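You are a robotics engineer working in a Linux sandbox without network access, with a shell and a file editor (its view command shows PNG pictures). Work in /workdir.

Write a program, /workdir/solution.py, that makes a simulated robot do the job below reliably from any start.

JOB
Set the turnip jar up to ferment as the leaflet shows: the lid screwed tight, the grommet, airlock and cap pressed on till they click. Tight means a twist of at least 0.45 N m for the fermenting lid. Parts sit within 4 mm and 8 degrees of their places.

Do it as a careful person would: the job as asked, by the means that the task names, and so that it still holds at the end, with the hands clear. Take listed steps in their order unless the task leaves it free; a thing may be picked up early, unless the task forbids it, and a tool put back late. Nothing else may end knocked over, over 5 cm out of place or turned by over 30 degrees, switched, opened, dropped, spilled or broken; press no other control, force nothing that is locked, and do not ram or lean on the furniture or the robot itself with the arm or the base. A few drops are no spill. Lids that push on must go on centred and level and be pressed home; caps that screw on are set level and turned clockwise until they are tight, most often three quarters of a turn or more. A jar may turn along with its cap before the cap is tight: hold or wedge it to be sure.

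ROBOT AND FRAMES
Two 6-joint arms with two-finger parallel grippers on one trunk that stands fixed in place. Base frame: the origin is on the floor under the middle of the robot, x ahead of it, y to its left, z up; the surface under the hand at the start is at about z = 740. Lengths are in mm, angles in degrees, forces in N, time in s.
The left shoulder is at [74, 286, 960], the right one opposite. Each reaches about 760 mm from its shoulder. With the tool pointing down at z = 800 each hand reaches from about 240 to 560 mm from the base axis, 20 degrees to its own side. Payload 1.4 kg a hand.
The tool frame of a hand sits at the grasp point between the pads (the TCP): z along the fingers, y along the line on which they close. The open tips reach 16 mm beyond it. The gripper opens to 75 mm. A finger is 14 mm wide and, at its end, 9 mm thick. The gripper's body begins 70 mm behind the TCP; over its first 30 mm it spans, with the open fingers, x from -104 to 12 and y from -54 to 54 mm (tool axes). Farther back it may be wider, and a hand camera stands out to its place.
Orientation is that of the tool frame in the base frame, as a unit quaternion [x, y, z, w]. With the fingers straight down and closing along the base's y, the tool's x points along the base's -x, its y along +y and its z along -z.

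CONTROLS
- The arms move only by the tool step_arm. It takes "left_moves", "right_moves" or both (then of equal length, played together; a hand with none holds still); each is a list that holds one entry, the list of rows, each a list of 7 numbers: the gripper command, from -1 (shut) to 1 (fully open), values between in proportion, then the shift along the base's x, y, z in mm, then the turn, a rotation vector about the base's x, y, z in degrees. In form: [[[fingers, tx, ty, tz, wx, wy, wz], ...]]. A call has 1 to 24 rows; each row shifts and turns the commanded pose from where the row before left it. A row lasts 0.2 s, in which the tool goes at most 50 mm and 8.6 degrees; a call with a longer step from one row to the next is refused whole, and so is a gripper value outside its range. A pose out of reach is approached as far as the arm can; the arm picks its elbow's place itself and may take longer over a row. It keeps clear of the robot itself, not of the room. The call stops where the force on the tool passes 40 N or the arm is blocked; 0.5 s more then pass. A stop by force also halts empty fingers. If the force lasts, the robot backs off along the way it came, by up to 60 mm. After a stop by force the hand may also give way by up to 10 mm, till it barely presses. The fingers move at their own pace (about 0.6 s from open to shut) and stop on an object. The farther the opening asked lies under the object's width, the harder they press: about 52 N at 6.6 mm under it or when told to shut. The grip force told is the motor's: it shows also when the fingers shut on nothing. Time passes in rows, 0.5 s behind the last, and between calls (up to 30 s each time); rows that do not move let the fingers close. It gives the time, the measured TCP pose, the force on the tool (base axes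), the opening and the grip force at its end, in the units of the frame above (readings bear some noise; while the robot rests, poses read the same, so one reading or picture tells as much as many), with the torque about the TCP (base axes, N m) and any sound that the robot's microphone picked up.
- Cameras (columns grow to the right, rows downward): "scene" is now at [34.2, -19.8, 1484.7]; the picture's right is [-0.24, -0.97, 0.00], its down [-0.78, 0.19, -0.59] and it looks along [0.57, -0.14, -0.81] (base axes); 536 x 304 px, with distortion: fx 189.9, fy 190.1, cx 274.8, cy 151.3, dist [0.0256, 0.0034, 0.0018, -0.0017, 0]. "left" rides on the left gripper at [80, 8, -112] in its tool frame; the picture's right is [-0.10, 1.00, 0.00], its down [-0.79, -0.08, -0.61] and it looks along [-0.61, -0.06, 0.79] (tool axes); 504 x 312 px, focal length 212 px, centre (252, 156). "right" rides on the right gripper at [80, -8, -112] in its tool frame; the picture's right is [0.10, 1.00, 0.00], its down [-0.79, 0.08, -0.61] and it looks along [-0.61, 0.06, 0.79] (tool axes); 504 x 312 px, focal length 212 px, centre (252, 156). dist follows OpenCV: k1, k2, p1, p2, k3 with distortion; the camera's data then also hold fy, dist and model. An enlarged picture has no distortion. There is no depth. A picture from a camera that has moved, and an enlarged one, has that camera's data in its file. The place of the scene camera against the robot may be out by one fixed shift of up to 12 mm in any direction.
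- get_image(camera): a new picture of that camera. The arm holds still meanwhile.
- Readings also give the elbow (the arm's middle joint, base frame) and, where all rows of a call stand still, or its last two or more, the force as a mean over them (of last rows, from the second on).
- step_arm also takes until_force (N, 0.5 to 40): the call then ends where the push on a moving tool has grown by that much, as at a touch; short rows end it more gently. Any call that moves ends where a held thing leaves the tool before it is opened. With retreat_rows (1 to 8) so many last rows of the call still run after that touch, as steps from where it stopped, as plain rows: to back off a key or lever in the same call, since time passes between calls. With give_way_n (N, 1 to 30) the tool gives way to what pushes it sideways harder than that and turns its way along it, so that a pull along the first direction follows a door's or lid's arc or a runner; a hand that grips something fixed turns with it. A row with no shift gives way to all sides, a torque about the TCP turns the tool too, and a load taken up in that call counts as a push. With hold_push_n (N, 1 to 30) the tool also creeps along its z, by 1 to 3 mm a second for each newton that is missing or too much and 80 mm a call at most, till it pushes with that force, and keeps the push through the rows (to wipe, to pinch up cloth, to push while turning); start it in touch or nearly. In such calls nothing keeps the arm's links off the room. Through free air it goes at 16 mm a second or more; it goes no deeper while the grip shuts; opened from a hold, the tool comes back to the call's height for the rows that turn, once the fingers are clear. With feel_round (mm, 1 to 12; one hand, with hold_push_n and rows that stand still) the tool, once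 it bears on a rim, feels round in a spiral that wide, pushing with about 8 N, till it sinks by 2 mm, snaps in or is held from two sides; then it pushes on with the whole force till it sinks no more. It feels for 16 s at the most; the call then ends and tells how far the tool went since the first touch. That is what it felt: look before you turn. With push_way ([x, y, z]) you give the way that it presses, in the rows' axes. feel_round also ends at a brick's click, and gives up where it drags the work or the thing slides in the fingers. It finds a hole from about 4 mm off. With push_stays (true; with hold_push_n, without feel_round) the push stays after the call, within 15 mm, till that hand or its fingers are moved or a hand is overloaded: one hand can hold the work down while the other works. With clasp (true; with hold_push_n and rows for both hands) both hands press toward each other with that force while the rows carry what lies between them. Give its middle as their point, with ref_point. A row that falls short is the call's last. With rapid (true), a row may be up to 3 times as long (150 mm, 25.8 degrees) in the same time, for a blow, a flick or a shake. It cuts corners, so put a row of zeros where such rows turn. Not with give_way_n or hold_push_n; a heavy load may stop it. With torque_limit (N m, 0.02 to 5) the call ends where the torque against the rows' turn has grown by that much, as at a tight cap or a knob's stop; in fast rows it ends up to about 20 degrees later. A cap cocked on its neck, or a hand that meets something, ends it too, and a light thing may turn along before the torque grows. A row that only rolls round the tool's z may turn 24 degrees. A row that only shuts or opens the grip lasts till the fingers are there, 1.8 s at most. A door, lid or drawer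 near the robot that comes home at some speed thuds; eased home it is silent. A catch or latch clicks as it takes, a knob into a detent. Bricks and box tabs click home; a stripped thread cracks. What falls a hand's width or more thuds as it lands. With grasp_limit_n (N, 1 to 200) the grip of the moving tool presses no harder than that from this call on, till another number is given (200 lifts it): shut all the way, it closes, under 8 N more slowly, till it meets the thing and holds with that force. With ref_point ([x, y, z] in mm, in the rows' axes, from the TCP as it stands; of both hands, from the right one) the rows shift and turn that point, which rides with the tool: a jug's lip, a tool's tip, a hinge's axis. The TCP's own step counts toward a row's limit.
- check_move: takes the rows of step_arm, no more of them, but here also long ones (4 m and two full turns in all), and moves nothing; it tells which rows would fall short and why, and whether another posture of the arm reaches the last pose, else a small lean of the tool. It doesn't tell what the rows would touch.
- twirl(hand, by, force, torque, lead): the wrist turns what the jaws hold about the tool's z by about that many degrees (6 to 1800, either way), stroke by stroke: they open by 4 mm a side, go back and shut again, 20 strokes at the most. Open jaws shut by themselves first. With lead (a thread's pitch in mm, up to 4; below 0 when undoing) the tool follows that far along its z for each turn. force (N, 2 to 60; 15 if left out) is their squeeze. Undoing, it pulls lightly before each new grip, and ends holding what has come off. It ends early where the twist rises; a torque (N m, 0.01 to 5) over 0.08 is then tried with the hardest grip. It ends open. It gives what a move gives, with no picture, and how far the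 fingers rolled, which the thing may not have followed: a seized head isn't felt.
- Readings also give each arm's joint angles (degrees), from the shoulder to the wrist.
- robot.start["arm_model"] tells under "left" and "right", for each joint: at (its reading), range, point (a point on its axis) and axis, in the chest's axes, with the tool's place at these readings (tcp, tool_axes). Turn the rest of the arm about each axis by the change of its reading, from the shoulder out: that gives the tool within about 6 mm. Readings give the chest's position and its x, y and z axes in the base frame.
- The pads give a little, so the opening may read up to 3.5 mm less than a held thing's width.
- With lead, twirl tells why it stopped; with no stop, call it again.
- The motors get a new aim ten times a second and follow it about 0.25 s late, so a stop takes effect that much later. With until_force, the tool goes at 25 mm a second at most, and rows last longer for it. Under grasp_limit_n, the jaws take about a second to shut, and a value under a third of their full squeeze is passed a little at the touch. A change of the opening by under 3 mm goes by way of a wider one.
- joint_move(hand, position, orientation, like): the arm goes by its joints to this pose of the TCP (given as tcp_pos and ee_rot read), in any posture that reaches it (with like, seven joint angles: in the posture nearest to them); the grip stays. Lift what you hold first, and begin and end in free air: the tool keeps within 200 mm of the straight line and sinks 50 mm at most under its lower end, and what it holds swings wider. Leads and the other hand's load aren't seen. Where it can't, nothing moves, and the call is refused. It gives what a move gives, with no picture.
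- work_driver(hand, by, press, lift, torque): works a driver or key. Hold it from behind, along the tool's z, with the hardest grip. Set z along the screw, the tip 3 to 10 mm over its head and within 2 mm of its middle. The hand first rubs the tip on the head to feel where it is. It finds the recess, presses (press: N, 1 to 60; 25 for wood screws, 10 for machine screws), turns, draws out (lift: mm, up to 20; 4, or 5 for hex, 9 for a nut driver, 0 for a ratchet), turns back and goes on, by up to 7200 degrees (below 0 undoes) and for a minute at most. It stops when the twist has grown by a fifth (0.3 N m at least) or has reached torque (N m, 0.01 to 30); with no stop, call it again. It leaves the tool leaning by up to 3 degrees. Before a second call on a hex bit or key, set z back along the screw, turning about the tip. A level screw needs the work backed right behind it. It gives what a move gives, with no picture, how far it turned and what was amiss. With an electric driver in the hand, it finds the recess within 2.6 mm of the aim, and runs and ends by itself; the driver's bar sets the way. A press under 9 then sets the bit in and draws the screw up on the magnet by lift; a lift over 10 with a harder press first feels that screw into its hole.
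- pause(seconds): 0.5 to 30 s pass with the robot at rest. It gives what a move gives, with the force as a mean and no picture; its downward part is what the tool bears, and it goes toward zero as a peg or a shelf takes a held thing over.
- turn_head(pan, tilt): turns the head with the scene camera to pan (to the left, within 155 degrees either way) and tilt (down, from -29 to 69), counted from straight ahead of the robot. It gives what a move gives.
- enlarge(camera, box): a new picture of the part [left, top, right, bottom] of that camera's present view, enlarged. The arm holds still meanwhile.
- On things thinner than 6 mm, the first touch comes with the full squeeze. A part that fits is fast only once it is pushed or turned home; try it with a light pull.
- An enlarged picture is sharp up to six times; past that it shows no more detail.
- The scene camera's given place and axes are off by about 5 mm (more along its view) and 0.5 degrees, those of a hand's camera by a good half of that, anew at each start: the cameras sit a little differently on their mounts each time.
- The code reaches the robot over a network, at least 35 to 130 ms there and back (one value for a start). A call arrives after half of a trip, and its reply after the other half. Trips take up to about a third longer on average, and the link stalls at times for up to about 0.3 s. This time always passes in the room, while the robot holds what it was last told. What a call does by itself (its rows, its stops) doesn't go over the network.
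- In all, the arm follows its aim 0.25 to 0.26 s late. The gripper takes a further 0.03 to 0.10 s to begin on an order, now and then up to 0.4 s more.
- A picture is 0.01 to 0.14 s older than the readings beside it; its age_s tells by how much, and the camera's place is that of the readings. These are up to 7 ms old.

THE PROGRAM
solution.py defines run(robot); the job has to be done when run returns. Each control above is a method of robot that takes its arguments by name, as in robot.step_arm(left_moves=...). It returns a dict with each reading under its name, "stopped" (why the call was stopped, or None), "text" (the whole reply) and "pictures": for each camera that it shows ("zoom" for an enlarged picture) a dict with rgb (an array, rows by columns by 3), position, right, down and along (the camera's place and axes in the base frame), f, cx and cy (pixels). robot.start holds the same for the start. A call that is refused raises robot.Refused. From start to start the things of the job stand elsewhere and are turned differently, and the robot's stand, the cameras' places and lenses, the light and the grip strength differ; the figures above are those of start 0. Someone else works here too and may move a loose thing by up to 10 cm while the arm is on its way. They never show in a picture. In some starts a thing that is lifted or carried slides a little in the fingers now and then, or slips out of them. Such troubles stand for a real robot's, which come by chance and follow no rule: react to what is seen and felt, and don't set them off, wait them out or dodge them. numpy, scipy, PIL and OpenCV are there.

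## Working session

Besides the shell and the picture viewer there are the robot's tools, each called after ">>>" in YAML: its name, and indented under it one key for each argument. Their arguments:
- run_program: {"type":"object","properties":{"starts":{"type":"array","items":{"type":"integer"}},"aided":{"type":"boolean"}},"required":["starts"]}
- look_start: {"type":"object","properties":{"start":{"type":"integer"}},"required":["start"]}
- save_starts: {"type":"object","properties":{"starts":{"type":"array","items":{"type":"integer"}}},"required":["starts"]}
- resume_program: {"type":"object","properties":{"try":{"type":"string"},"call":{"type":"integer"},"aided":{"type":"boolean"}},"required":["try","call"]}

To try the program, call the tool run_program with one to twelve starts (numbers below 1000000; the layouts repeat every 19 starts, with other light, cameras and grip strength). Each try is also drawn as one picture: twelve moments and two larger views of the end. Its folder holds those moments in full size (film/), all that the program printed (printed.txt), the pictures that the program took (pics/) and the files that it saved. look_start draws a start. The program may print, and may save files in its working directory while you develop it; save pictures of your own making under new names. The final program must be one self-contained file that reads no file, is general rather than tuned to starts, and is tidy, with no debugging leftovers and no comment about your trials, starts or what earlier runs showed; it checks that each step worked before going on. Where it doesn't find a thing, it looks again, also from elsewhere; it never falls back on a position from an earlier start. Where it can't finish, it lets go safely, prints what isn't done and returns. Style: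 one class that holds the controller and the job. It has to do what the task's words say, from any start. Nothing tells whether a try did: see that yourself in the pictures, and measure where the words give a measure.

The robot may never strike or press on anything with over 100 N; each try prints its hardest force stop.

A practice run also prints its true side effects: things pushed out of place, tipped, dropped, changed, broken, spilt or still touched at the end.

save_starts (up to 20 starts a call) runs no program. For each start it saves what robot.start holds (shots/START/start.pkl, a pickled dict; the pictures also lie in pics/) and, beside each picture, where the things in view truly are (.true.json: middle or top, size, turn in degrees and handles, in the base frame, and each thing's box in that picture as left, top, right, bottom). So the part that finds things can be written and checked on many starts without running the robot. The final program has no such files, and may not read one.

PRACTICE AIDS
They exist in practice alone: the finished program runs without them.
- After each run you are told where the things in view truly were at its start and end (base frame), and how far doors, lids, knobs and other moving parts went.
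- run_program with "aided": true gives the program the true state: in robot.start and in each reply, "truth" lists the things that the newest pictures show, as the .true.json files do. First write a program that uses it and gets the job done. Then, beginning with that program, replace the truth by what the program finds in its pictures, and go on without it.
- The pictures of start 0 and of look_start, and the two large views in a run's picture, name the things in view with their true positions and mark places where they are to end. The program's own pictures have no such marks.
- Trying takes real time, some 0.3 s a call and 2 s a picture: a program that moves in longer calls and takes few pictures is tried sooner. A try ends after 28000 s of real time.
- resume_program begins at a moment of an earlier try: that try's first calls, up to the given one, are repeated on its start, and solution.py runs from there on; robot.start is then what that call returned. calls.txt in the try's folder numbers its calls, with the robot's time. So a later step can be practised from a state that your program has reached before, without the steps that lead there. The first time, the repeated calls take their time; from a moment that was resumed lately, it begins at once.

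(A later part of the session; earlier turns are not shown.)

```bash
cd /workdir && cat src/50_job.py
```

```text
# ---------------------------------------------------------------- the controller and the job

class Fermenter:
    """Sets the turnip jar up to ferment. A step that goes wrong raises RuntimeError and is tried again."""

    def __init__(self, robot):
        self.robot, self.now = robot, dict(robot.start)
        self.arms = {hand: Data(aim=self.joints(hand), gap=75.0, friction=FRICTION, load=None, parked=False,
                                way_out=UP) for hand in SIDES}
        self.cameras = {name: Data(error=NO_ERROR, shift=np.zeros(3), colour=None, lens=None,
                                   home=self.joints(name) if name in SIDES else None) for name in (*SIDES, 'scene')}
        self.sightings, self.things, self.fitted, self.boards, self.missed = [], [], [], [], []
        self.jar = self.handle = self.leaflet = self.edge = self.rack = self.placed = None
        self.calibrated, self.centred, self.tight = [], False, False
        self.to_run_down, self.snaps, self.clicks, self.tried = THREAD, 0, 0, []

    # ------------------------------------------------------------ readings and motion

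    def call(self, control, **arguments):
        reply = getattr(self.robot, control)(**arguments)
        self.now.update(reply)
        heard = str(reply.get('heard') or '')
        self.snaps += heard.count('snap') + heard.count('click')
        self.clicks += heard.count('snap') + heard.count('click') - heard.count('pop')
        return reply

    def reading(self, hand):
        return np.array(self.now[hand + '_tcp_pos']), Rotation.from_quat(self.now[hand + '_ee_rot']).as_matrix()

    def joints(self, hand):
        """The joint angles, reckoned from the tool's reading, which is finer than their own."""
        read = np.array(self.now[hand + '_joint angles'])[[0, 1, 3, 4, 5, 6]]
        reckoned = inverse(hand, *self.reading(hand))
        return reckoned if abs(reckoned - read).max() < 1 else read

    def tool(self, hand):
        """Where the tool truly is."""
        return forward(hand, self.joints(hand), self.cameras[hand].error)

    def gap(self, hand):
        return self.now[hand + '_finger_gap']

    def solve(self, hand, at, axes):
        joints = inverse(hand, at, axes, self.cameras[hand].error)
        if not ((joints > JOINT_LOW + 1) & (joints < JOINT_HIGH - 1)).all():
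            raise RuntimeError(f'the {hand} arm does not reach there')
        return joints

    def steps(self, hand, path):
        """The tool's shift and turn from each of these postures to the next."""
        places = forward(hand, np.vstack([self.arms[hand].aim, path]))
        turns = turn_of(places.axes[1:] @ np.swapaxes(places.axes[:-1], 1, 2))
        return np.hstack([np.diff(places.at, axis=0), turns])

    def barred(self, hand, path):
        """Tells whether the robot would hold an arm back from these postures, to keep it off the other one."""
        rows = [[1.0, *step] for step in self.steps(hand, path).tolist()]
        return 'other arm' in self.call('check_move', **{hand + '_moves': [rows]})['text']

    def play(self, hand, path, gaps=None, bearing=False):
        """Tell an arm these joint angles, one to a row. It may be stopped only if it is meant to bear on something."""
        arm, rows = self.arms[hand], []
        for step, gap in zip(self.steps(hand, path), [arm.gap] * len(path) if gaps is None else gaps):
            count = int(max(norm(step[:3]) / 49, norm(step[3:]) / 8.4)) + 1
            rows += [[float(gap) / 37.5 - 1, *(step / count).tolist()]] * count
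            arm.gap = gap
        for first in range(0, len(rows), 24):
            stopped = self.call('step_arm', **{hand + '_moves': [rows[first:first + 24]]})['stopped']
            if stopped:
                arm.aim = self.joints(hand)
                if bearing and 'blocked' in stopped:
                    return
                raise RuntimeError(f'the {hand} arm stopped: {stopped}')
        arm.aim = np.array(path[-1])

    def sweep(self, hand, corners, pace=1.0):
        """Move through these postures in free air, softly, each joint told ahead by as much as it sticks."""
        corners = np.vstack([self.arms[hand].aim, corners])
        steps = np.diff(corners, axis=0)
        ways = np.linalg.norm(np.diff(forward(hand, corners).at, axis=0), axis=1)
        rows = np.maximum.reduce([ways / 28, abs(steps).max(1) / 5, abs(steps[:, 1:4].sum(1)) / 5]) / pace + 1e-3
        marks = np.append(0, np.cumsum(rows))
        count = int(np.ceil(marks[-1])) + 2
        speeds = np.minimum(np.minimum(np.arange(count), np.arange(count)[::-1]) + 1, 3)
        times = np.cumsum(speeds) / speeds.sum() * marks[-1]
        path = np.array([np.interp(times, marks, joint) for joint in corners.T]).T
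        ahead = np.clip(np.diff(path, axis=0, prepend=corners[:1]) / 0.04, -1, 1) * self.friction(hand, path)
        self.play(hand, np.vstack([path + ahead, path[-1] + ahead[-1], path[-1]]))
        self.arms[hand].aim = self.joints(hand)

    def friction(self, hand, joints):
        """Half the band (degrees) in which each joint sticks; it is wider the farther the arm reaches."""
        reach = np.linalg.norm(forward(hand, joints).at[..., :2] - [60, 300 * SIDES[hand]], axis=-1, keepdims=True)
        return self.arms[hand].friction * (1 + np.array([0, 0.0016, 0.0006, 0.0006, 0, 0]) * (reach - 480))

    def tremble(self, hand, path, fading=8, strength=1.3):
        """A path with a tremor on it that keeps the joints from sticking, and that fades out at its end."""
        path = np.vstack([path, np.repeat(path[-1:], fading + 1, axis=0)])
        sizes = np.concatenate([np.full(len(path) - fading - 1, strength), np.linspace(strength, 0.7, fading), [0]])
        wave = np.where((np.arange(len(path)) + 1) // 2 % 2, -1.0, 1.0) * sizes
        return path + np.outer(wave, SHAKE * self.friction(hand, path[-1]))

    def line(self, hand, at, axes, step):
        """Postures along the straight line from the tool's aim to a pose."""
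        here = forward(hand, self.arms[hand].aim, self.cameras[hand].error)
        turned = turn_of(axes @ here.axes.T)
        count = int(max(norm(at - here.at), 3 * norm(turned)) / step) + 1
        shares = np.arange(1, count + 1) / count
        return self.solve(hand, here.at + np.outer(shares, at - here.at),
                          np.array([turn(share * turned) @ here.axes for share in shares]))

    def ease(self, hand, at, axes, step=3.5, within=np.inf, free=True):
        """Bring the tool to a pose exactly. In free air the aim is then tied to where the arm came to rest."""
        for _ in range(3):
            self.play(hand, self.tremble(hand, self.line(hand, at, axes, step)))
            if free and self.now[hand + '_force'][2] > 6:
                raise RuntimeError(f'the {hand} hand has met something')
            if free:
                self.arms[hand].aim = self.joints(hand)
            if norm((self.tool(hand).at - at) * [1, 1, 0.5]) < within:
                break

    def relax(self, hand):
        """Stop pushing, without pulling: aim the arm at where it is."""
        self.play(hand, np.linspace(self.arms[hand].aim, self.joints(hand), 4)[1:], bearing=True)

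    def shift(self, hand, by, pace=1.0):
        """Move the tool straight, by as much of this shift as the arm can."""
        here = forward(hand, self.arms[hand].aim, self.cameras[hand].error)
        path = inverse(hand, here.at + np.outer(np.arange(1, 9) / 8, by), here.axes, self.cameras[hand].error)
        reached = ((path > JOINT_LOW + 1) & (path < JOINT_HIGH - 1)).all(1) & (path[:, 2] > 18)
        if reached[0]:
            self.sweep(hand, path[np.cumprod(reached) > 0], pace)

    def withdraw(self, hand):
        arm = self.arms[hand]
        way, arm.way_out = arm.way_out, UP
        self.shift(hand, 50 * way, 0.35)

    def open(self, hand, gap):
        arm = self.arms[hand]
        if abs(arm.gap - min(gap, 75)) > 0.5:
            self.play(hand, [arm.aim] * 3, [min(gap, 75)] * 3)
        arm.load = None

    def shut(self, hand, width):
        """Close the fingers gently on something of this width, then with their whole force."""
        arm = self.arms[hand]
        gaps = [*np.arange(arm.gap - 6, max(width - 4, 1), -6), 0, 0, 0]
        self.play(hand, [arm.aim] * len(gaps), gaps)
        if not width - 5 < self.gap(hand) < width + 3:
            raise RuntimeError(f"the fingers shut to {self.gap(hand)} mm, not on {width:.0f}")

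    # ------------------------------------------------------------ keeping clear

    def ground(self, points):
        """Height of the table, a board or the gasket's rack under these points."""
        height = np.full(np.shape(points)[:-1], TABLE)
        for board in self.boards:
            height[(abs((points - board.at) @ board.axes)[..., :2] < [130, 120]).all(-1)] = TABLE + BOARD
        if self.rack is not None:
            height[np.linalg.norm((points - self.rack)[..., :2], axis=-1) < 47] = TABLE + 2 * BOARD
        return height

    def furniture(self):
        """All that stands still: the robot's stand, the table, the boards and the leaflet."""
        found = [block((0, 0, 565), (178, 700, 300)), block((500, -760, 900), (700, 130, 600))]
        found.append(block(((self.edge or 200) + 500, 0, TABLE - 50), (500, 900, 50)))
        found += [block(board.at, (130, 120, BOARD), board.axes) for board in self.boards]
        if self.boards:
            grey = self.boards[1]
            found += [block(grey.at + grey.axes @ [*spot, BOARD], size) for spot, *size in PEGS]
        if self.rack is not None:
            found.append(block([*self.rack[:2], TABLE + BOARD], (47, BOARD)))
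        if self.leaflet is not None:
            sheet = self.leaflet.axes @ about(1, LEAFLET_LEAN)
            found.append(block(self.leaflet.at + sheet @ [25, 0, 150], (30, 215, 160), sheet))
        return found

    def obstacles(self, hand, *but):
        """What an arm must keep clear of, but for these things."""
        found = self.furniture() + [block((100, -440 * SIDES[hand], 1200), (240, 195, 340))]
        if not self.arms[OTHER[hand]].parked:
            found += arm_blocks(self.tool(OTHER[hand]))
        for thing in self.things + self.fitted[3:] + [self.jar]:
            if thing is not None and all(thing is not other for other in but):
                found += blocks_of(thing.name, thing)
        if self.handle is not None and all(other != 'handle' for other in but if isinstance(other, str)):
            found.append(handle_block(self.jar, self.handle))
        return found

    def room(self, hand, postures):
        """For each posture, the least room around the arm and what it holds."""
        arm = self.arms[hand]
        balls = hand_balls(max(arm.gap, self.gap(hand)))
        if arm.load:
            rings = ring_points(arm.load.name, arm.load)[::2]
            balls = np.vstack([balls, np.column_stack([rings, np.ones(len(rings))])])
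        return clearances(forward(hand, postures, self.cameras[hand].error), balls, self.obstacles(hand)).min(1)

    def travel(self, hand, goal):
        """Go to a posture by the shortest way that keeps well clear of everything."""
        error, start, loaded = self.cameras[hand].error, self.arms[hand].aim, self.arms[hand].load is not None
        ends = forward(hand, np.array([start, goal]), error)
        if abs(goal - start).max() < 0.5:
            return

        def detours(k):
            inward = -unit((ends.at[k] - [60, 300 * SIDES[hand], 0]) * [1, 1, 0])
            ways = [up * UP + back * inward for up in (40, 90, 150, 220) for back in (0, 60, 130)]
            postures = inverse(hand, ends.at[k] + ways, ends.axes[k], error)
            return [[]] + [[posture] for posture in postures[np.isfinite(strain(postures))]]

        def shortfall(route):
            postures = np.vstack([np.linspace(a, b, int(abs(b - a).max() / 1.5) + 2) for a, b in zip(route, route[1:])])
            room, at = self.room(hand, postures), forward(hand, postures, error).at
            near_ends = [room[k] - 1 + 0.2 * np.linalg.norm(at - at[k], axis=1) for k in (0, -1)]
            return (np.minimum(np.minimum(*near_ends), 24) - room).max()

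        def length(route):
            beyond_table = np.maximum(self.edge + 60 - forward(hand, route).at[1:-1, 0], 0).sum() if loaded else 0
            return np.linalg.norm(np.diff(route, axis=0) * [1, 1, 0.7, 0.5, 0.4, 0.3], axis=1).sum() + beyond_table

        high = [[], *([inverse(hand, [60, 300 * SIDES[hand], 1080] + 330 * level(heading), tool(heading, 35))]
                      for heading in SIDES[hand] * np.array([-45, -15, 15]))]
        routes = [np.array([start, *a, *b, *c, goal]) for a, b, c in itertools.product(detours(0), high, detours(1))]
        routes.sort(key=length)
        tried = []
        for route in routes[:30] + routes[30::4]:
            tried.append((shortfall(route), route))
            if tried[-1][0] <= 0:
                break
        lack, route = min(tried, key=lambda pair: pair[0])
        if lack > 10:
            raise RuntimeError(f'no clear way for the {hand} arm')
        self.arms[hand].parked = False
        self.sweep(hand, route[1:], 0.8 if loaded else 1.1)

    def park(self, hand):
        side = SIDES[hand]
        if not self.arms[hand].parked:
            self.travel(hand, inverse(hand, np.array([290, 375 * side, 1100]), tool(12 * side, 35)))
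            self.arms[hand].parked = True
        if not self.arms[hand].load:
            self.open(hand, 75)

    # ------------------------------------------------------------ looking

    def base_of(self, name):
        camera = self.cameras[name]
        return camera_base(name, camera, self.joints(name) if name in SIDES else None, camera.error)

    def snap(self, name, points=None):
        """A picture, enlarged around these points if any, with its camera given in the frame that it rides on."""
        camera = self.cameras[name]
        if points is None:
            picture = dict(self.call('get_image', camera=name)['pictures'][name])
        else:
            base, size = self.base_of(name), camera.lens.size
            pixels = project(camera.lens, (points - base.at) @ base.axes).clip(0, size)
            half = size * np.clip((np.ptp(pixels, axis=0) / size).max(), 1 / 6, 1) / 2
            middle = np.clip((pixels.min(0) + pixels.max(0)) / 2, half, size - half)
            box = [float(x) for x in (*(middle - half), *(middle + half))]
            picture = dict(self.call('enlarge', camera=name, box=box)['pictures']['zoom'])
        if camera.home is None:
            camera.home = np.array(picture['position'], float)
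        at, axes = self.reading(name) if name in SIDES else (camera.home, np.eye(3))
        picture['position'] = (picture['position'] - at) @ axes + camera.shift
        for key in ('right', 'down', 'along'):
            picture[key] = picture[key] @ axes
        if points is None:
            camera.colour = table_colour_in(picture['rgb']) if camera.colour is None else camera.colour
< truncated lines 275-447 >
...0, 110, -320, 320, -500, 500) for x in (self.edge + 110, 590)]
        for x, y, side, reach in spots:
            wanted, spot = [name for name in self.missing() if name in names], np.array([x, y, TABLE + 15])
            if not wanted:
                return
            try:
                hand = self.vantage(spot, lambda sight: 6 * (1 + sight[:, 2]) + 2 * side * sight[:, 1], (230.0, 290.0))
            except RuntimeError:
                continue
            view = self.look(hand, np.array([spot + reach * level(heading) for heading in range(0, 360, 45)]))
            allowed = self.open_ground(view)
            for name in wanted:
                for seen in find_part(name, view, allowed, self.ground, self.others()):
                    apart = all(norm(seen.at - thing.at) > 20 for thing in self.things)
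                    if name in self.missing() and seen.score > 0.6 and apart:
                        self.things.append(self.new_thing(name, seen))

    def calibrate(self, hand):
        """Learn the arm's friction, where its camera sits, and how far it is from its readings."""
        side, camera, arm = SIDES[hand], self.cameras[hand], self.arms[hand]
        bands = []
        for k, (at, heading, tilt) in enumerate((((400, 320, 980), 0, 15), ((450, 170, 1010), -35, 40))):
            posture = inverse(hand, np.array(at) * [1, side, 1], tool(side * heading, tilt))
            self.travel(hand, posture)
            if k == 0:
                self.find_mount(hand)
            rests = []
            for way in (1, -1):
                self.play(hand, posture + np.outer([1.5, 3, 3.5, 2.7, 1.8, 0.9, 0], way * SHAKE))
                rests.append(self.joints(hand))
            bands.append((rests[0] - rests[1]) * SHAKE / 2 / self.friction(hand, posture))
            self.sight_things(hand, 45.0 if k == 0 else 15.0)
        arm.friction = FRICTION * np.clip((sum(bands) + 1) / 3, 0.7, 1.4)
        self.calibrated.append(hand)

    def find_mount(self, hand):
        camera, views, gaps = self.cameras[hand], [], []
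        self.snap(hand)
        for gap in (0, 75):
            self.open(hand, gap)
            here = self.tool(hand)
            corners = np.array([(0, y, z) for y in (-55, 55) for z in (25, -40)])
            views.append(make_view(self.snap(hand, here.at + corners @ here.axes.T), camera.colour))
            gaps.append(self.gap(hand))
        shift, agreeing = camera_shift(views, gaps)
        if agreeing > 50:
            camera.shift = camera.shift + shift
        self.snap(hand)

    def sight_things(self, hand, reach):
        """Look at the things that are in view, the plainest first, and adjust the cameras by each."""
        plain = ['gasket', 'follower', 'cap', 'weight', 'jar', 'lid', 'cup', 'grommet', 'bell']
        for thing in sorted(self.things + [self.jar], key=lambda thing: plain.index(thing.name)):
            if norm(thing.at - self.tool(hand).at) > 450 or self.shows(hand, ring_points(thing.name, thing)) < 0.85:
                continue
            view = self.look(hand, around(thing.name, thing, reach + 8))
            if thing is self.jar:
                seen = find_jar(view, thing, reach, 0.15 * reach, 30.0)
            else:
                guess = search(thing.name, thing, view, reach + 5)[0]
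                seen = fit(thing.name, guess, view, self.others(thing), 0.1 * reach + 4, 12.0, 30.0)
            if seen.score > 0.62 and seen.seen > 0.6:
                self.note(hand, view, seen, thing)
                adjust(self.cameras, self.sightings)
                reach = max(0.6 * reach, 12.0)

    def inspect(self, hand, thing, anew=True):
        """A close look at a loose part. Returns it as it truly lies."""
        name, others = thing.name, self.others(thing)
        view = self.look(hand, around(name, thing, 18.0 if anew else 6.0))
        guesses = [search(name, thing, view, 20.0)[0] if anew else thing]
        if anew:
            guesses += resting_guesses(name, view.eye, guesses[0].at, float(self.ground(thing.at)))
        seen = best_fit(name, guesses, view, others, 5.0 if anew else 3.0, 6.0, 0.09)
        seen = fit(name, seen, view, others, 1.5, 10.0, 10.0)
        if seen.score < 0.55 or seen.seen < 0.3:
            self.forget(thing)
            self.missed.append(thing.at)
            raise RuntimeError(f'the {name} is not where it was seen')
        sure = thing.sure and abs(seen.axis @ thing.axis) > 0.8 and norm(seen.at - thing.at) < 15
        if name == 'bell':
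            closed_end = thing.axis if sure else closed_end_of(seen, view)
            if closed_end is not None:
                seen.axis, sure = seen.axis * np.sign(seen.axis @ closed_end), True
        if norm(seen.at - thing.at) > 8 or angle(seen.axis, thing.axis) > 25:
            self.forget(thing)
            thing = self.new_thing(name, seen)
            self.things.append(thing)
        if anew:
            self.note(hand, view, seen, thing)
            adjust(self.cameras, self.sightings)
            base, last = self.base_of(hand), self.sightings[-1]
            seen = pose(base.at + base.axes @ last.at, base.axes @ last.axis)
        thing.at, thing.axis, thing.sure = seen.at, seen.axis, sure or name != 'bell'
        if thing.doubt < 1 and abs(thing.at[2] - thing.height) < 4:
            sight = thing.at - view.eye
            thing.at = thing.at + 0.6 * sight * (thing.height - thing.at[2]) / min(sight[2], -60)
        if thing.upright and angle(thing.axis, UP) < 4:
            thing.axis = UP
        return thing

    def forget(self, thing):
        self.things = [other for other in self.things if other is not thing]

    def load_pose(self, hand):
        here, load = self.tool(hand), self.arms[hand].load
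        return pose(here.at + here.axes @ load.at, here.axes @ load.axis)

    def check_load(self, hand):
        """See how the part now sits in the fingers."""
        load, here, guess = self.arms[hand].load, self.tool(hand), self.load_pose(hand)
        if self.gap(hand) < load.hold.width - 6:
            raise RuntimeError(f'the {load.name} has slipped out')
        view, others = self.look(hand, around(load.name, guess, 8.0)), self.others(load)
        play = here.axes @ np.diag(np.square([4.0, 0.7, 4.0])) @ here.axes.T
        seen = fit(load.name, guess, view, others, 3.0, 8.0, play)
        if seen.score < 0.7:
            pad = here.at + here.axes @ PAD
            for pivot in (turn(degrees * here.axes[:, 1]) for degrees in (0, -15, 15, -35, 35)):
                start = pose(pad + pivot @ (guess.at - pad), pivot @ guess.axis)
                start.at += here.axes @ ((search(load.name, start, view, 10.0)[0].at - start.at) @ here.axes * [1, 0, 1])
                other = fit(load.name, start, view, others, 4.0, 10.0, play)
                seen = other if other.evidence > seen.evidence + 0.06 else seen
        if seen.score < 0.55:
            raise RuntimeError(f'the {load.name} is not to be seen in the fingers')
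        load.at, load.axis = (seen.at - here.at) @ here.axes, seen.axis @ here.axes

    # ------------------------------------------------------------ planning grips

    def grips(self, name, at, but=None, fitting=False):
        """Cost of each way to hold a part at a pose (by hand, hold and tilt), and the best heading for it."""
        part, ways = PARTS[name], holds(name)
        costs = np.full((2, len(ways), len(TILTS), len(HEADINGS)), np.inf)
        tilts, headings = np.meshgrid(TILTS, HEADINGS, indexing='ij')
        for (h, hand), (k, hold) in itertools.product(enumerate(SIDES), enumerate(ways)):
            error = self.cameras[hand].error
            place, axes = grip_on(at, hold, headings, tilts)
            usable = (axes[..., 2, 2] < (0.05 if fitting else -0.25)) & (abs(axes[..., 2, 1]) < 0.4)
            usable &= (abs(tilts) == 90) | (hold.roll == 0)
            place, axes = place[usable], axes[usable]
            if not len(place):
                continue
            rise = rise_over(name, at, hold) + 8
            if fitting:
                rise = max(part.meet + 14 - part.stop, rise * (part.tips > 0) + 8)
            postures = inverse(hand, place, axes, error)
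            cost = (strain(postures) + strain(inverse(hand, place + rise * UP, axes, error))) / 2
            cost += 8 * axes[:, 2, 1] ** 2 + 3 * (fitting and hold.level != ways[0].level) + (hold.roll != 0)
            for tried in self.tried:
                if tried.hand == hand and norm(tried.at - at.at) < 15:
                    cost += 3 * ramp(degrees_apart(axes, tried.axes), 40, 10)
            reached = np.isfinite(cost)
            if reached.any():
                cost[reached] += self.crowding(hand, postures[reached], min(hold.width + 16, 75), but, on_jar(at))
            costs[h, k][usable] = cost
        if fitting:
            costs += ((((TILTS - 30) / 25) ** 2).clip(0, 4) + 8 * ((TILTS > part.tilt) | (TILTS < -10)))[:, None]
        return Data(cost=costs.min(-1), heading=HEADINGS[costs.argmin(-1)], all=costs)

    def crowding(self, hand, postures, gap, but, at_jar):
        """The cost of how little room the hand has in these grips. Its tips may just touch the ground."""
        place, balls = forward(hand, postures, self.cameras[hand].error), hand_balls(gap)
        room = clearances(place, balls, self.obstacles(hand, but))
        if at_jar:
            return lack_of(room[:, 16:].min(1))
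        tips = place.at[:, None] + balls[:4, :3] @ np.swapaxes(place.axes, 1, 2)
        nearby = self.ground(tips[:, :, None] + [15 * level(heading) for heading in range(0, 360, 60)])
        at_edge = (nearby > tips[..., 2:] - 1).any(1).mean(1)
        room[:, :4] = 2 * room[:, :4] + 13
        room[:, 16:] -= 8
        room[:, 35:38] += 4
        return lack_of(room.min(1)) + 8 * at_edge

    def free_spots(self, name, but):
        """Some flat, open places at which a part can be put down."""
        radius = max(SHAPES[name].radius, SHAPES[name].height / 2)
        grid = np.array([(x, y, 0) for x in np.arange(self.edge + radius + 22, 600, 12.0) for y in range(-420, 421, 12)])
        heights = self.ground(grid[:, None] + [(radius + 16) * level(heading) for heading in range(0, 360, 30)])
        grid[:, 2] = heights.max(1)
        raised = [each for each in self.obstacles('left', but) if len(each.half) == 2 or each.half[0] < 100]
        room = distance_to(raised, grid + 10 * UP) - radius
        good = (np.ptp(heights, axis=1) < 1) & (room > 18)
        grid, room = grid[good], room[good]
        wishes = [(self.edge + 50, 0), (self.edge + 50, 170), (self.edge + 50, -170), (420, 290), (420, -290), (460, 0)]
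        best = {int(np.argmin(np.linalg.norm(grid[:, :2] - wish, axis=1) + 3 * np.maximum(60 - room, 0))) for wish in wishes}
        return [grid[k] for k in sorted(best)]

    def stopovers(self, name, but):
        """Ways to put a part down so as to grip it anew: the pose to let go in, and the costs of both grips."""
        found, lean = [], PARTS[name].lean
        for spot, (tilt, height) in itertools.product(self.free_spots(name, but), rest_poses(name)):
            lying = 0 < tilt < 180
            for heading in range(0, 360, 45) if lying else [0]:
                rest = pose(spot + height * UP, about(2, heading) @ about(1, tilt) @ UP)
                again = self.grips(name, rest, but)
                risk = 6.0 if (name, tilt == 0) in (('cup', True), ('cap', False)) else 1.0 * (tilt > 0)
                found.append(Data(at=rest, put=again, again=again, risk=risk))
                if lying:
                    leans = [(heading, tilt + 21)] * (name == 'grommet' and tilt == 90)
                else:
                    leans = [(way, lean) for way in range(0, 360, 90) if tilt == 0 and lean]
                for way, leaning in leans:
                    loose = pose(spot, about(2, way) @ about(1, leaning) @ UP)
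                    loose.at[2] += spot[2] - ring_points(name, loose)[:, 2].min()
                    found.append(Data(at=loose, put=self.grips(name, loose, but), again=again, risk=risk + 2))
        return found

    def choose(self, name, costs, but=None, regrip=False):
        """Of the grips that have these costs, the best for taking a part to the jar, by way of stopovers if need be."""
        seat = self.seat(name)
        seat.at = seat.at + PARTS[name].stop * UP
        there = self.grips(name, seat, but, fitting=True)
        onward, stopovers = [there.cost], []
        if regrip or (costs + there.cost).min() > 6.5:
            stopovers = self.stopovers(name, but)
            for _ in range(3):
                least = np.min(onward, axis=0)
                onward = [there.cost] + [7 + stop.risk + stop.put.cost + (stop.again.cost + least).min()
                                         for stop in stopovers]
        total = costs + np.array(onward)
        total[0] += 50 * regrip
        if not np.isfinite(total.min()):
            raise RuntimeError(f'no way to bring the {name} to the jar')
        goal, *grip = np.unravel_index(total.argmin(), total.shape)
        grip, stop = tuple(grip), stopovers[goal - 1] if goal else Data(at=seat, put=there)
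        hold, tilt = holds(name)[grip[1]], TILTS[grip[2]]
        return Data(grip=grip, hand=list(SIDES)[grip[0]], hold=hold, tilt=tilt, stopover=stop.at if goal else None,
                    cost=total.min(), axes_there=grip_on(stop.at, hold, stop.put.heading[grip], tilt)[1])

    def plan(self, thing, near=None):
        """How to grip a loose part; a hand that is near it already is preferred as it stands."""
        costs = self.grips(thing.name, thing, thing).all
        for k, hold in enumerate(holds(thing.name) if near else ()):
            apart = degrees_apart(grip_on(thing, hold, *np.meshgrid(HEADINGS, TILTS))[1], self.tool(near).axes)
            costs[list(SIDES).index(near), k] += np.minimum(apart / 40, 1.0) ** 2 - 1.5
        plan = self.choose(thing.name, costs.min(-1), thing)
        plan.axes = grip_on(thing, plan.hold, HEADINGS[costs[plan.grip].argmin()], plan.tilt)[1]
        return plan

    def plan_onward(self, hand):
        """Where to take the part that a hand holds. It is gripped anew if it sits badly or has failed to go on."""
        load, ways = self.arms[hand].load, holds(self.arms[hand].load.name)
        misses = [norm((tool_at(load, hold, np.eye(3)))) + 99 * (hold.roll != load.hold.roll) for hold in ways]
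        k = int(np.argmin(misses))
        axis = (tool(0, TILTS) @ about(2, ways[k].roll))[:, 2]
        off = np.degrees(np.arccos(np.clip(axis @ load.axis, -1, 1)))
        costs = np.full((2, len(ways), len(TILTS)), np.inf)
        costs[list(SIDES).index(hand), k] = np.where(off < off.min() + 6, off / 3, np.inf)
        off_centre = norm(np.cross(PAD - load.at, load.axis)) > 5.5 and load.name == 'weight'
        return self.choose(load.name, costs, regrip=off_centre or load.tries > 1)
```

```bash
cd /workdir && sed -n 274,448p src/50_job.py
```

```text
            camera.colour = table_colour_in(picture['rgb']) if camera.colour is None else camera.colour
            camera.lens = lens_of(picture)
        return picture

    def look(self, name, points=None):
        """A view of the room, with the fingers masked."""
        view, base = make_view(self.snap(name, points), self.cameras[name].colour), self.base_of(name)
        if name in SIDES:
            hide_hand(view, self.gap(name))
        view.eye, view.axes = base.at + base.axes @ view.eye, view.axes @ base.axes.T
        return view

    def shows(self, name, points):
        """The share of these points that lie in a camera's field, clear of its fingers."""
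        lens, base = self.cameras[name].lens, self.base_of(name)
        lens = Data(**vars(lens), hidden=np.zeros(lens.size[::-1], np.float32))
        hide_hand(lens, self.gap(name))
        return in_sight(lens, project(lens, (points - base.at) @ base.axes)).mean()

    def others(self, but=None):
        """Names and poses of what may hide a thing."""
        found = [(thing.name, thing) for thing in self.things + self.fitted if thing is not but]
        if self.jar is not None and but is not self.jar:
            found.append(stacked(['jar', 'turnips'], self.jar)[1])
        for hand, arm in self.arms.items():
            if arm.load and arm.load is not but:
                found.append((arm.load.name, self.load_pose(hand)))
        return found

    def new_thing(self, name, seen):
        """A thing at rest, with the height that its middle should have and the doubt about that."""
        tilt, height = min(rest_poses(name), key=lambda rest: abs(rest[0] - angle(seen.axis, UP)))
        rim = ring_points(name, seen, 5.0)
        under = self.ground(rim[rim[:, 2] < rim[:, 2].min() + 0.3 * height + 2])
        flat = np.ptp(under) < 1 and abs(tilt - angle(seen.axis, UP)) < 9
        thing = Data(name=name, at=seen.at, axis=seen.axis, height=under.mean() + height, doubt=0.7 if flat else 5.0,
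                     upright=flat and tilt == 0, sure=name != 'bell')
        if name == 'jar':
            thing.height, thing.doubt, thing.upright = TABLE + height, 0.7, True
        elif on_jar(seen):
            thing.height, thing.doubt, thing.upright = seen.at[2], 20.0, False
        return thing

    def note(self, name, view, seen, thing):
        """Keep a sighting, to tell the camera's error from."""
        base, far = self.base_of(name), norm(seen.at - view.eye)
        across = 0.5 + 0.0015 * far if name in SIDES else 1.5
        along = far * (0.006 + 0.2 / SHAPES[thing.name].radius * far / 200 if name in SIDES else 0.2)
        lean = np.hypot(np.sqrt(np.trace(seen.spread[3:, 3:])), np.radians(0.6))
        self.sightings.append(Data(
            camera=name, joints=self.joints(name) if name in SIDES else np.zeros(6), thing=thing,
            at=(seen.at - base.at) @ base.axes, axis=seen.axis @ base.axes,
            weights=frame(seen.at - view.eye).T / np.array([[across], [across], [along]]),
            upright=(name in SIDES and thing.upright) / lean))

    def overview(self, areas):
        """The table from above, with the arms out of the way, from pictures of these areas (x, y and half sizes)."""
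        for hand in SIDES:
            self.park(hand)
        base, pictures = self.base_of('scene'), []
        for x, y, deep, wide in areas:
            corners = np.array([(x + a, y + b, TABLE) for a in (-deep, deep) for b in (-wide, wide)])
            picture = self.snap('scene', corners)
            picture['position'] = base.at + picture['position']
            pictures.append(dict(picture, **{key: base.axes @ picture[key] for key in ('right', 'down', 'along')}))
        return top_view(pictures, self.cameras['scene'].colour)

    def survey(self):
        """Look over the table with the scene camera, and bring the map of it up to date."""
        top = self.overview([(x, y, 150, 200) for x in (560, 310) for y in (0, 370, -370)]
                            + [(790, y, 130, 330) for y in (290, -290)])
        self.leaflet, self.edge = find_leaflet(top), table_edge(top)
        self.boards = [find_board(top, white) for white in (True, False)]
        self.rack = self.boards[0].at + self.boards[0].axes @ [55, -55, 0]
        self.survey_jar(top, allowed_ground(top, self.leaflet, self.edge))
        allowed = self.open_ground(top)
        for name in PARTS:
            self.survey_parts(name, top, allowed)

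    def glance(self):
        """Survey the table anew if anything on it has been moved."""
        top = self.overview([(480, y, 230, 290) for y in (270, -270)])
        if not all(self.in_place(thing, top) for thing in self.things + [self.jar]):
            self.survey()

    def in_place(self, thing, top):
        """Tells whether the view from above shows a thing where it was, or could not show it there for the jar."""
        if thing is self.jar:
            seen = fit(['jar', 'turnips'], thing, top, self.others(thing), 6.0, 1.0, (6.0, 6.0, 4.0))
            return seen.score > 0.4 and norm((seen.at - thing.at)[:2]) < 12
        seen = fit(thing.name, thing, top, self.others(thing), 5.0, 5.0, 5.0)
        sight = thing.at + np.linspace(0, 0.4, 20)[:, None] * (top.eye - thing.at)
        stack = [each for part in [self.jar, *self.fitted[4:]] for each in blocks_of(part.name, part)]
        hidden = distance_to(stack, sight).min() < 3
        return hidden or seen.evidence > 0.07 and norm(seen.at - thing.at) < 9

    def open_ground(self, view):
        """Mask of where a picture may show loose parts."""
        allowed = allowed_ground(view, self.leaflet, self.edge)
        for name, at in stacked(['jar', 'turnips'], self.jar)[1:] + [(part.name, part) for part in self.fitted]:
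            fill(view, allowed, ring_points(name, at, 2.0), 0.0)
        return allowed

    def survey_jar(self, top, allowed):
        """Find the jar: where it was, if it is still there, or else by the colour of the turnips."""
        if self.jar is not None and self.in_place(self.jar, top):
            heading, plain = find_handle(top, self.jar)
            self.handle = heading if plain > 0.02 else self.handle
            return
        found = [find_jar(top, pose(spot + (SEATS['jar'] - SEATS['turnips']) * UP), 30.0, height=12.0)
                 for spot in patches('turnips', top, allowed)[:4]]
        seen = max(found, key=lambda each: each.evidence, default=None)
        if seen is None or seen.score < 0.45:
            raise RuntimeError('the jar is not to be seen')
        self.handle = find_handle(top, seen)[0]
        seen.at = on_plane(top, project(top, seen.at), TABLE + SEATS['jar'])
        self.jar = self.jar or seen
        self.move_jar((seen.at - self.jar.at) * [1, 1, 0])
        self.note('scene', top, seen, self.jar)

    def move_jar(self, by):
        for part in self.fitted:
            part.at = part.at + by
        self.jar = self.new_thing('jar', pose(self.jar.at + by))

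    def survey_parts(self, name, top, allowed):
        """Find the loose parts of one kind. One that is not seen is taken to be hidden where it was."""
        known = [thing for thing in self.things if thing.name == name]
        wanted = ORDER[len(self.fitted):].count(name)
        still = [thing for thing in known if self.in_place(thing, top)]
        if len(still) < wanted:
            for seen in find_part(name, top, allowed, self.ground, [stacked(['jar', 'turnips'], self.jar)[1]]):
                refuted = sum(norm(seen.at - at) < 12 for at in self.missed) > 1
                if len(still) < wanted and not refuted and all(norm(seen.at - thing.at) > 20 for thing in still):
                    still.append(self.new_thing(name, seen))
                    self.note('scene', top, seen, still[-1])
        still += [thing for thing in known if all(norm(thing.at - other.at) > 20 for other in still)]
        self.things = [thing for thing in self.things if thing.name != name] + still[:wanted]

    def missing(self):
        """The kinds of which fewer loose parts are known than are still to be fitted."""
        known = [thing.name for thing in self.things]
        return [name for name in PARTS if known.count(name) < ORDER[len(self.fitted):].count(name)]

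    def vantage(self, point, dislike, distances=(150.0, 200.0, 260.0)):
        """Take a hand to where its camera sees a point, along a line of sight that is little disliked."""
        grid = np.meshgrid(np.arange(-110, 111, 10.0), np.arange(-10, 51, 10.0), distances, (0.1, 0.45))
        heading, tilt, far, up = (each.ravel() for each in grid)
        axes, options = tool(heading, tilt), []
        for hand in SIDES:
            lens = self.cameras[hand].lens
            sight = (axes @ unit(lens.axes[2] - up[:, None] * lens.axes[1])[..., None])[..., 0]
            eye = point - far[:, None] * sight
            postures = inverse(hand, eye - axes @ lens.eye, axes, self.cameras[hand].error)
            cost = strain(postures) + dislike(sight) + far / 100 + self.arms[hand].parked
            if norm((point - self.jar.at)[:2]) > 55:
                line = point + np.linspace(0, 1, 12)[:, None, None] * (eye - point)
                cost += 8 * ramp(distance_to(blocks_of('jar', self.jar), line).min(0), 15, -5)
            reached = np.isfinite(cost)
            if reached.any():
                cost = cost[reached] + 20 * ramp(self.room(hand, postures[reached]), 35, 10)
                options.append((cost.min(), hand, postures[reached][cost.argmin()]))
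        cost, hand, posture = min(options, key=lambda option: option[0], default=(np.inf, None, None))
        if cost > 20:
            raise RuntimeError('no hand can look there')
        self.park(OTHER[hand])
        self.travel(hand, posture)
        return hand

    def seek(self, names):
        """Look for missing parts of these kinds with the hand cameras: behind the jar first, then all over the table."""
        behind = self.jar.at + 105 * unit((self.jar.at - self.cameras['scene'].home) * [1, 1, 0])
        spots = [(*behind[:2], side, 90) for side in (-1, 1)]
        spots += [(x, y, 0, 130) for y in (-110, 110, -320, 320, -500, 500) for x in (self.edge + 110, 590)]
        for x, y, side, reach in spots:
```

```bash
cd /workdir && sed -n 1,330p src/52_job.py
```

```text
    # ------------------------------------------------------------ fetching a part

    def locate(self, name):
        """The loose part of this kind that is easiest to take."""
        if all(thing.name != name for thing in self.things):
            self.seek([name])
        found = [thing for thing in self.things if thing.name == name]
        if not found:
            raise RuntimeError(f'the {name} is not to be seen')
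        if len(found) > 1:
            return min(found, key=lambda thing: self.grips(name, thing, thing).cost.min() - 100 * on_jar(thing))
        return found[0]

    def fetch(self, name):
        """Pick up a part of this kind. Returns the hand that holds it."""
        thing, near = self.locate(name), None
        for looks in range(6):
            if not thing.sure:
                hand = self.vantage(thing.at, lambda sight: 15 * abs(abs(sight @ thing.axis) - 0.8))
                thing, near = self.inspect(hand, thing), None
                continue
            plan = self.plan(thing, near)
            hand, rise = plan.hand, rise_over(name, thing, plan.hold)
            at = tool_at(thing, plan.hold, plan.axes)
            if hand == near and norm(self.tool(hand).at - at) < rise + 75 + 2 * abs(plan.hold.aside) + 20 * looks:
                self.pick(thing, plan)
                return hand
            self.park(OTHER[hand])
            self.open(hand, 75)
            ways = np.array([(rise + up) * UP - back * plan.axes[:, 2] for back, up in ((45, 5), (25, 20), (0, 8))])
            postures = inverse(hand, at + ways, plan.axes, self.cameras[hand].error)
            postures = postures[np.isfinite(strain(postures))]
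            self.travel(hand, postures[np.argmax(np.minimum(self.room(hand, postures), 12))])
            thing, near = self.inspect(hand, thing), hand
        raise RuntimeError(f'no settled view of the {name}')

    def pick(self, thing, plan):
        name, hand, hold, axes = thing.name, plan.hand, plan.hold, plan.axes
        rise, before = rise_over(name, thing, hold), thing.axis
        self.tried.append(Data(hand=hand, at=thing.at, axes=axes))
        self.open(hand, hold.width + 18)
        self.travel(hand, self.solve(hand, tool_at(thing, hold, axes) + (rise + 6) * UP, axes))
        self.ease(hand, tool_at(thing, hold, axes) + rise * UP, axes, 1.6)
        if self.inspect(hand, thing, anew=False) is not thing:
            raise RuntimeError(f'the {name} has moved')
        axes = turn(swing(before, thing.axis)) @ axes
        self.grasp(hand, thing, hold, axes)
        self.forget(thing)
        self.tried.pop()
        self.shift(hand, (45 + on_jar(thing) * PARTS[name].meet / 2) * UP, 0.4)
        self.check_load(hand)

    def grasp(self, hand, thing, hold, axes, fixed=False):
        """Lower the fingers around a thing and shut them, which centres it. A fixed one is not to be lifted."""
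        at = tool_at(thing, hold, axes)
        if not fixed:
            self.ease(hand, at + 5 * UP, axes, within=2.5)
        for _ in range(3):
            self.ease(hand, at, axes, 2.0, free=False)
            if self.height_over(hand, at) < 2.5 or self.now[hand + '_force'][2] > 3:
                break
            self.arms[hand].aim = self.joints(hand)
        if self.height_over(hand, at) > (4 if fixed else 6):
            raise RuntimeError(f'the fingers do not get down to the {thing.name}')
        here = self.tool(hand)
        self.shut(hand, hold.width)
        x, _, z = (thing.at - here.at) @ here.axes
        self.arms[hand].load = Data(name=thing.name, at=np.array([x, -hold.aside, z]), axis=thing.axis @ here.axes,
                                    hold=hold, fixed=fixed, tries=0)

    def take_hold(self, hand, part, hold, heading, tilt):
        """Grip a part that is in its place on the jar. Returns the tool's axes."""
        at, axes = grip_on(pose(part.at), hold, heading, tilt)
        rise = rise_over(part.name, part, hold) - 4
        self.open(hand, hold.width + 20)
        self.travel(hand, self.solve(hand, at + (rise + 14) * UP, axes))
        self.ease(hand, at + rise * UP, axes, 2.0)
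        self.check_seat(hand, part, 3.0)
        self.grasp(hand, Data(name=part.name, at=part.at, axis=UP), hold, axes, fixed=True)
        return axes

    def easiest_grip(self, part):
        """The hand, heading and tilt with which a part in its place is best gripped."""
        grips = self.grips(part.name, pose(part.at), part, fitting=True)
        h, k = np.unravel_index(grips.cost[:, 0].argmin(), grips.cost[:, 0].shape)
        self.park(OTHER[list(SIDES)[h]])
        return list(SIDES)[h], grips.heading[h, 0, k], TILTS[k]

    def holding(self, hand, goal, axes):
        """Place and axes, near these, of the tool that brings the part in its fingers to a pose."""
        load = self.arms[hand].load
        axes = turn(swing(axes @ load.axis, goal.axis)) @ axes
        return goal.at - axes @ load.at, axes

    def put_down(self, hand, goal, axes):
        load = self.arms[hand].load
        at, axes = self.holding(hand, goal, axes)
        self.travel(hand, self.solve(hand, at + 30 * UP, axes))
        self.check_load(hand)
        at, axes = self.holding(hand, goal, axes)
        self.ease(hand, at + 8 * UP, axes)
        self.ease(hand, at - 1.5 * UP, axes, 2.0, free=False)
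        thing = self.new_thing(load.name, self.load_pose(hand))
        thing.sure = True
        self.open(hand, load.hold.width + 16)
        self.things.append(thing)
        self.shift(hand, (rise_over(load.name, thing, load.hold) + 20) * UP, 0.3)

    # ------------------------------------------------------------ fitting a part

    def seat(self, name):
        """The pose that a part has in its place."""
        if name == 'weight':
            follower = self.fitted[0]
            return pose(follower.at + (14 * len(self.fitted) - 27) * follower.axis, follower.axis)
        under = self.under(name)
        return stacked([under.name, name], under)[1][1]

    def under(self, name):
        """What a part is lined up with."""
        place = {'weight': 0, 'grommet': 4, 'cup': 4, 'bell': 6, 'cap': 6}.get(name)
        return self.jar if place is None else self.fitted[place]

    def mark(self):
        """The plainest thing that is fixed to the jar."""
        return self.fitted[min(len(self.fitted) - 1, 4)] if len(self.fitted) > 3 else self.jar

    def sight_jar(self, hand):
        """Find the jar anew with the camera of a hand."""
        mark = self.mark()
        others = self.others(mark)
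        for reach in (25.0, 120.0):
            view = self.look(hand, around(mark.name, mark, reach))
            if mark is self.jar:
                seen = find_jar(view, mark, reach, others=others)
            else:
                seen = fit(mark.name, search(mark.name, mark, view, reach)[0], view, others, 7.0, 2.0, (20, 20, 3))
            if seen.score > 0.58 and seen.seen > 0.25:
                self.move_jar(seen.at - mark.at)
                return
        raise RuntimeError('the jar is not where it was seen')

    def beside(self, hand, at, axes):
        """A posture near this pose from which the camera sees the top of the jar past the part in the fingers."""
        top = ring_points('gasket', stacked(['jar', 'gasket'], self.jar)[1][1])
        lens, back, options = self.cameras[hand].lens, unit((axes[:, 0] - axes[:, 2]) * [1, 1, 0]), []
        for side, far, pitch in itertools.product((-85, 85, -50, 50), (35, 80, 130), (0, 15, 30, 50)):
            place, tipped = at + far * back + side * axes[:, 1], turn(pitch * np.cross(back, UP)) @ axes
            pixels = project(lens, (top - place) @ tipped)
            unseen = ((pixels < 10) | (pixels > lens.size - 10)).any(1).mean()
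            posture = inverse(hand, place, tipped, self.cameras[hand].error)
            options.append((strain(posture) + 3 * (abs(side) < 60) + far / 50 + pitch / 10 + 15 * unseen, posture))
        cost, posture = min(options, key=lambda option: option[0])
        if not np.isfinite(cost):
            raise RuntimeError(f'the {hand} arm does not reach the jar')
        return posture

    def refit(self, view, thing, others=(), height=1.0):
        """Bring the place of the jar, or of a part on it, up to date. Tells whether the picture agrees with it."""
        lean, first = 2.0 if thing.name in ('follower', 'cup', 'cap') else 0.7, thing.name
        seen, others = thing, [*self.others(thing), *others]
        if thing is self.jar:
            first, height = ['jar', 'turnips'], 2.5
        for names, slack in ((first, 6.0), (thing.name, 2.0)):
            seen = fit(names, seen, view, others, slack, lean, (4.0, 4.0, height))
        if seen.seen < 0.15 or seen.score < 0.45:
            return seen.seen < 0.15
        if lean > 1:
            thing.at, thing.axis = seen.at, seen.axis
        else:
            self.move_jar(seen.at - thing.at)
        return True

    def check_seat(self, hand, under, height=1.0):
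        """Look closely at the jar, or at a part on it."""
        if not self.refit(self.look(hand, around(under.name, under, 8.0)), under, height=height):
            raise RuntimeError(f'the {under.name} is not where it was seen')

    def bring_over(self, hand, axes, meet):
        """Hold the part just over its seat, lined up by the camera. Returns the tool's pose with the part home."""
        name = self.arms[hand].load.name
        at, axes = self.holding(hand, self.seat(name), axes)
        self.travel(hand, self.beside(hand, at + (meet + 32) * UP, axes))
        self.sight_jar(hand)
        at, axes = self.holding(hand, self.seat(name), axes)
        self.travel(hand, self.solve(hand, at + (meet + 20) * UP, axes))
        for _ in range(3):
            self.ease(hand, at + (meet + 9) * UP, axes, 2.0)
            self.check_load(hand)
            self.check_seat(hand, self.under(name))
            at, axes = self.holding(hand, self.seat(name), axes)
            if norm((self.tool(hand).at - at)[:2]) < 4 and self.height_over(hand, at) > meet + 1:
                return at, axes
        raise RuntimeError(f'the {name} does not line up')

    def pushing(self, hand, postures, forces):
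        """What to tell the arm to push down with these forces in these postures, as far as it will be told ahead."""
        error, load, path = self.cameras[hand].error, self.arms[hand].load, []
        for posture, force in zip(postures, forces):
            ahead = lean_on(hand, posture, error, load.at if load else PAD, -force * UP)
            places = forward(hand, np.array([posture, posture + ahead]))
            share = max(norm(places.at[1] - places.at[0]) / 100, degrees_apart(*places.axes) / 19, 1)
            path.append(posture + ahead / share)

    def lean(self, hand, at, axes, before, force, radius=0.0, rows=4):
        """Change the tool's downward push at this pose, and feel round in a spiral."""
        rising = int(abs(force - before) / 3) + 1
        forces = np.append(np.linspace(before, force, rising + 1)[1:], np.full(rows, force))
        shares = np.append(np.zeros(rising), np.arange(1, rows + 1) / rows)
        spiral = [radius * min(2 * share, 1, 8 * (1 - share)) * level(900 * share) for share in shares]
        path = self.pushing(hand, self.solve(hand, at + np.array(spiral), axes), forces)
        self.play(hand, self.tremble(hand, path, 2, 1.1), bearing=True)

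    def height_over(self, hand, at):
        return float(self.tool(hand).at[2] - at[2])

    def hook_in(self, hand, at, axes):
        """Dip the far side of the gasket's lip into the neck, push it against the glass, and let the rest down."""
        arm = self.arms[hand]
        far = unit(axes @ arm.load.at * [1, 1, 0])
        lip = at + axes @ arm.load.at + 38 * far - 5 * UP
        stages = (8, -6, 10, 0, 0), (8, -6, 1, 0, 0.4), (8, 1, 1, 3, 0.6), (0, 1, 0, 2.5, 0.6), (0, 0, 0, 0, 1.5)
        for tilt, out, up, push, press in stages:
            tipped = turn(tilt * np.cross(UP, far))
            aim = self.solve(hand, lip + tipped @ (at - lip) + out * far + up * UP, tipped @ axes)
            aim += lean_on(hand, aim, self.cameras[hand].error, arm.load.at, push * far - press * UP)
            self.play(hand, self.tremble(hand, np.linspace(arm.aim, aim, 11)[1:], 5, 1.2))

    def enter(self, hand, at, axes, meet):
        """Feel the part into the mouth of its seat. Tells whether it has sunk in."""
        self.ease(hand, at + (meet + 4) * UP, axes, 2.0, within=1.5)
        if self.arms[hand].load.name == 'gasket':
            self.hook_in(hand, at, axes)
            if self.height_over(hand, at) > meet - 4:
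                self.hook_in(hand, at, axes)
        else:
            self.play(hand, self.tremble(hand, self.line(hand, at + max(meet - 9, 0) * UP, axes, 1.5), 3))
        for radius in (2.5, 4.5):
            height = self.height_over(hand, at)
            if height < meet - 4.5:
                break
            self.lean(hand, at + (height - 1) * UP, axes, 1.5, 3.0, radius, 18)
        return self.height_over(hand, at) < meet - 4.5

    def press_home(self, hand, name, axes, high):
        """Press on a part, which stands so high over its seat, ever harder till it clicks.

        The finger tips do it: were the part held, its click would jerk the joint under it open.
        """
        part, clicks = PARTS[name], self.clicks
        at = self.seat(name).at + (SHAPES[name].height / 2 + TIP) * UP - axes @ PAD
        self.ease(hand, at + (high + 7) * UP, axes, 2.5)
        self.open(hand, part.tips)
        posture = self.solve(hand, at, axes)
        for more in (0, 2, 4):
            self.ease(hand, at + (high + 4) * UP, axes, 2.0, within=1.5)
            self.play(hand, self.tremble(hand, self.line(hand, at + UP, axes, 1.5), 3, 1.1))
            for force in np.arange(1, part.press + more + 1):
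                if self.clicks <= clicks:
                    self.play(hand, self.pushing(hand, [posture] * 2, [force] * 2), bearing=True)
            self.relax(hand)
            if self.clicks > clicks:
                return

    def insert(self, hand, axes):
        """Put the part that a hand holds in its place, let go of it, and see that it sits there."""
        load = self.arms[hand].load
        name, part, clicks = load.name, PARTS[load.name], self.clicks
        lower = 14 * (len(self.fitted) - 1) if name == 'weight' else 0
        meet, stop = part.meet - lower, part.stop - lower
        load.tries += 1
        self.tried.append(Data(hand=hand, at=self.seat(name).at + part.stop * UP, axes=axes))
        self.placed = Data(name=name, meet=meet, snaps=self.snaps, looks=0)
        at, axes = self.bring_over(hand, axes, meet)
        if name == 'bell':
            stop = max(stop, self.fitted[6].at[2] + SHAPES['cup'].height / 2 + TIP + 5 - (at + axes @ PAD)[2])
            self.ease(hand, at + (meet + 4) * UP, axes, 2.0, within=1.5)
        elif not self.enter(hand, at, axes, meet) and name != 'gasket':
            raise RuntimeError(f'the {name} does not go in')
        load.fixed = True
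        if name == 'weight':
            at[:2] += (self.jar.at - self.seat(name).at)[:2]
        if part.tips:
            stop = self.height_over(hand, at)
            self.relax(hand)
        elif part.press:
            self.play(hand, self.tremble(hand, self.line(hand, at + stop * UP, axes, 2.5), 5))
            self.lean(hand, at + stop * UP, axes, 0.0, part.press)
            self.relax(hand)
        else:
            self.ease(hand, at + stop * UP, axes, 2.5, within=1.2)
        self.open(hand, load.hold.width + (3.5 if name == 'weight' else 14))
        if name == 'weight':
            self.open(hand, load.hold.width - 18)
        if part.tips and self.clicks <= clicks:
            self.press_home(hand, name, axes, max(stop, 1.0))
        self.shift(hand, (meet - stop + 35) * UP, 0.3)
        self.confirm(hand)

    def sight_placed(self, hand):
        """See where the part that was let go over the jar has come to lie."""
        name, meet, seat = self.placed.name, self.placed.meet, self.seat(self.placed.name)
        margin = 45.0 if self.placed.looks else 12.0
        view = self.look(hand, np.vstack([around(name, seat, margin), around(name, pose(seat.at + meet * UP), 4.0)]))
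        self.refit(view, self.under(name), [(name, seat)])
        seat, others = self.seat(name), self.others()
        seat.at = seat.at + (name == 'lid') * PARTS[name].stop * UP
        seen, high = (fit(name, pose(seat.at + up * UP), view, others, 7.0, 6.0, (5.0, 5.0, 8.0))
                      for up in (0, 0.75 * meet))
        seen = high if high.score > max(seen.score + 0.1, 0.65) else seen
        if seen.score < 0.6:
            start, leans = search(name, seat, view, margin)[0], (15, 90) if SHAPES[name].radius < 20 else (15,)
            starts = [pose(start.at, turn(lean * level(way)) @ UP) for lean in leans for way in range(0, 360, 60)]
            other = best_fit(name, [start, *starts], view, others, 7.0, 8.0, enough=0.85)
            seen = other if other.score > 0.68 else seen
        self.placed.looks += 1
        return seen, seat

    def confirm(self, hand):
        """Count the part that was put on as fitted if it has clicked or, if it has no click, is seen in its place."""
        placed, (seen, seat) = self.placed, self.sight_placed(hand)
        name, part, off = placed.name, PARTS[placed.name], seen.at - seat.at
        if not (part.tips and self.snaps > placed.snaps):
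            if seen.score < 0.55 or seen.seen < 0.2:
                self.placed = placed if placed.looks < 3 else None
                raise RuntimeError(f'the {name} is not to be seen in its place')
            if part.tips or abs(off[2]) > part.play or norm(off[:2]) > 14 or angle(seen.axis, UP) > 1.5 * part.play:
                self.placed = None
                self.things.append(self.new_thing(name, seen))
```

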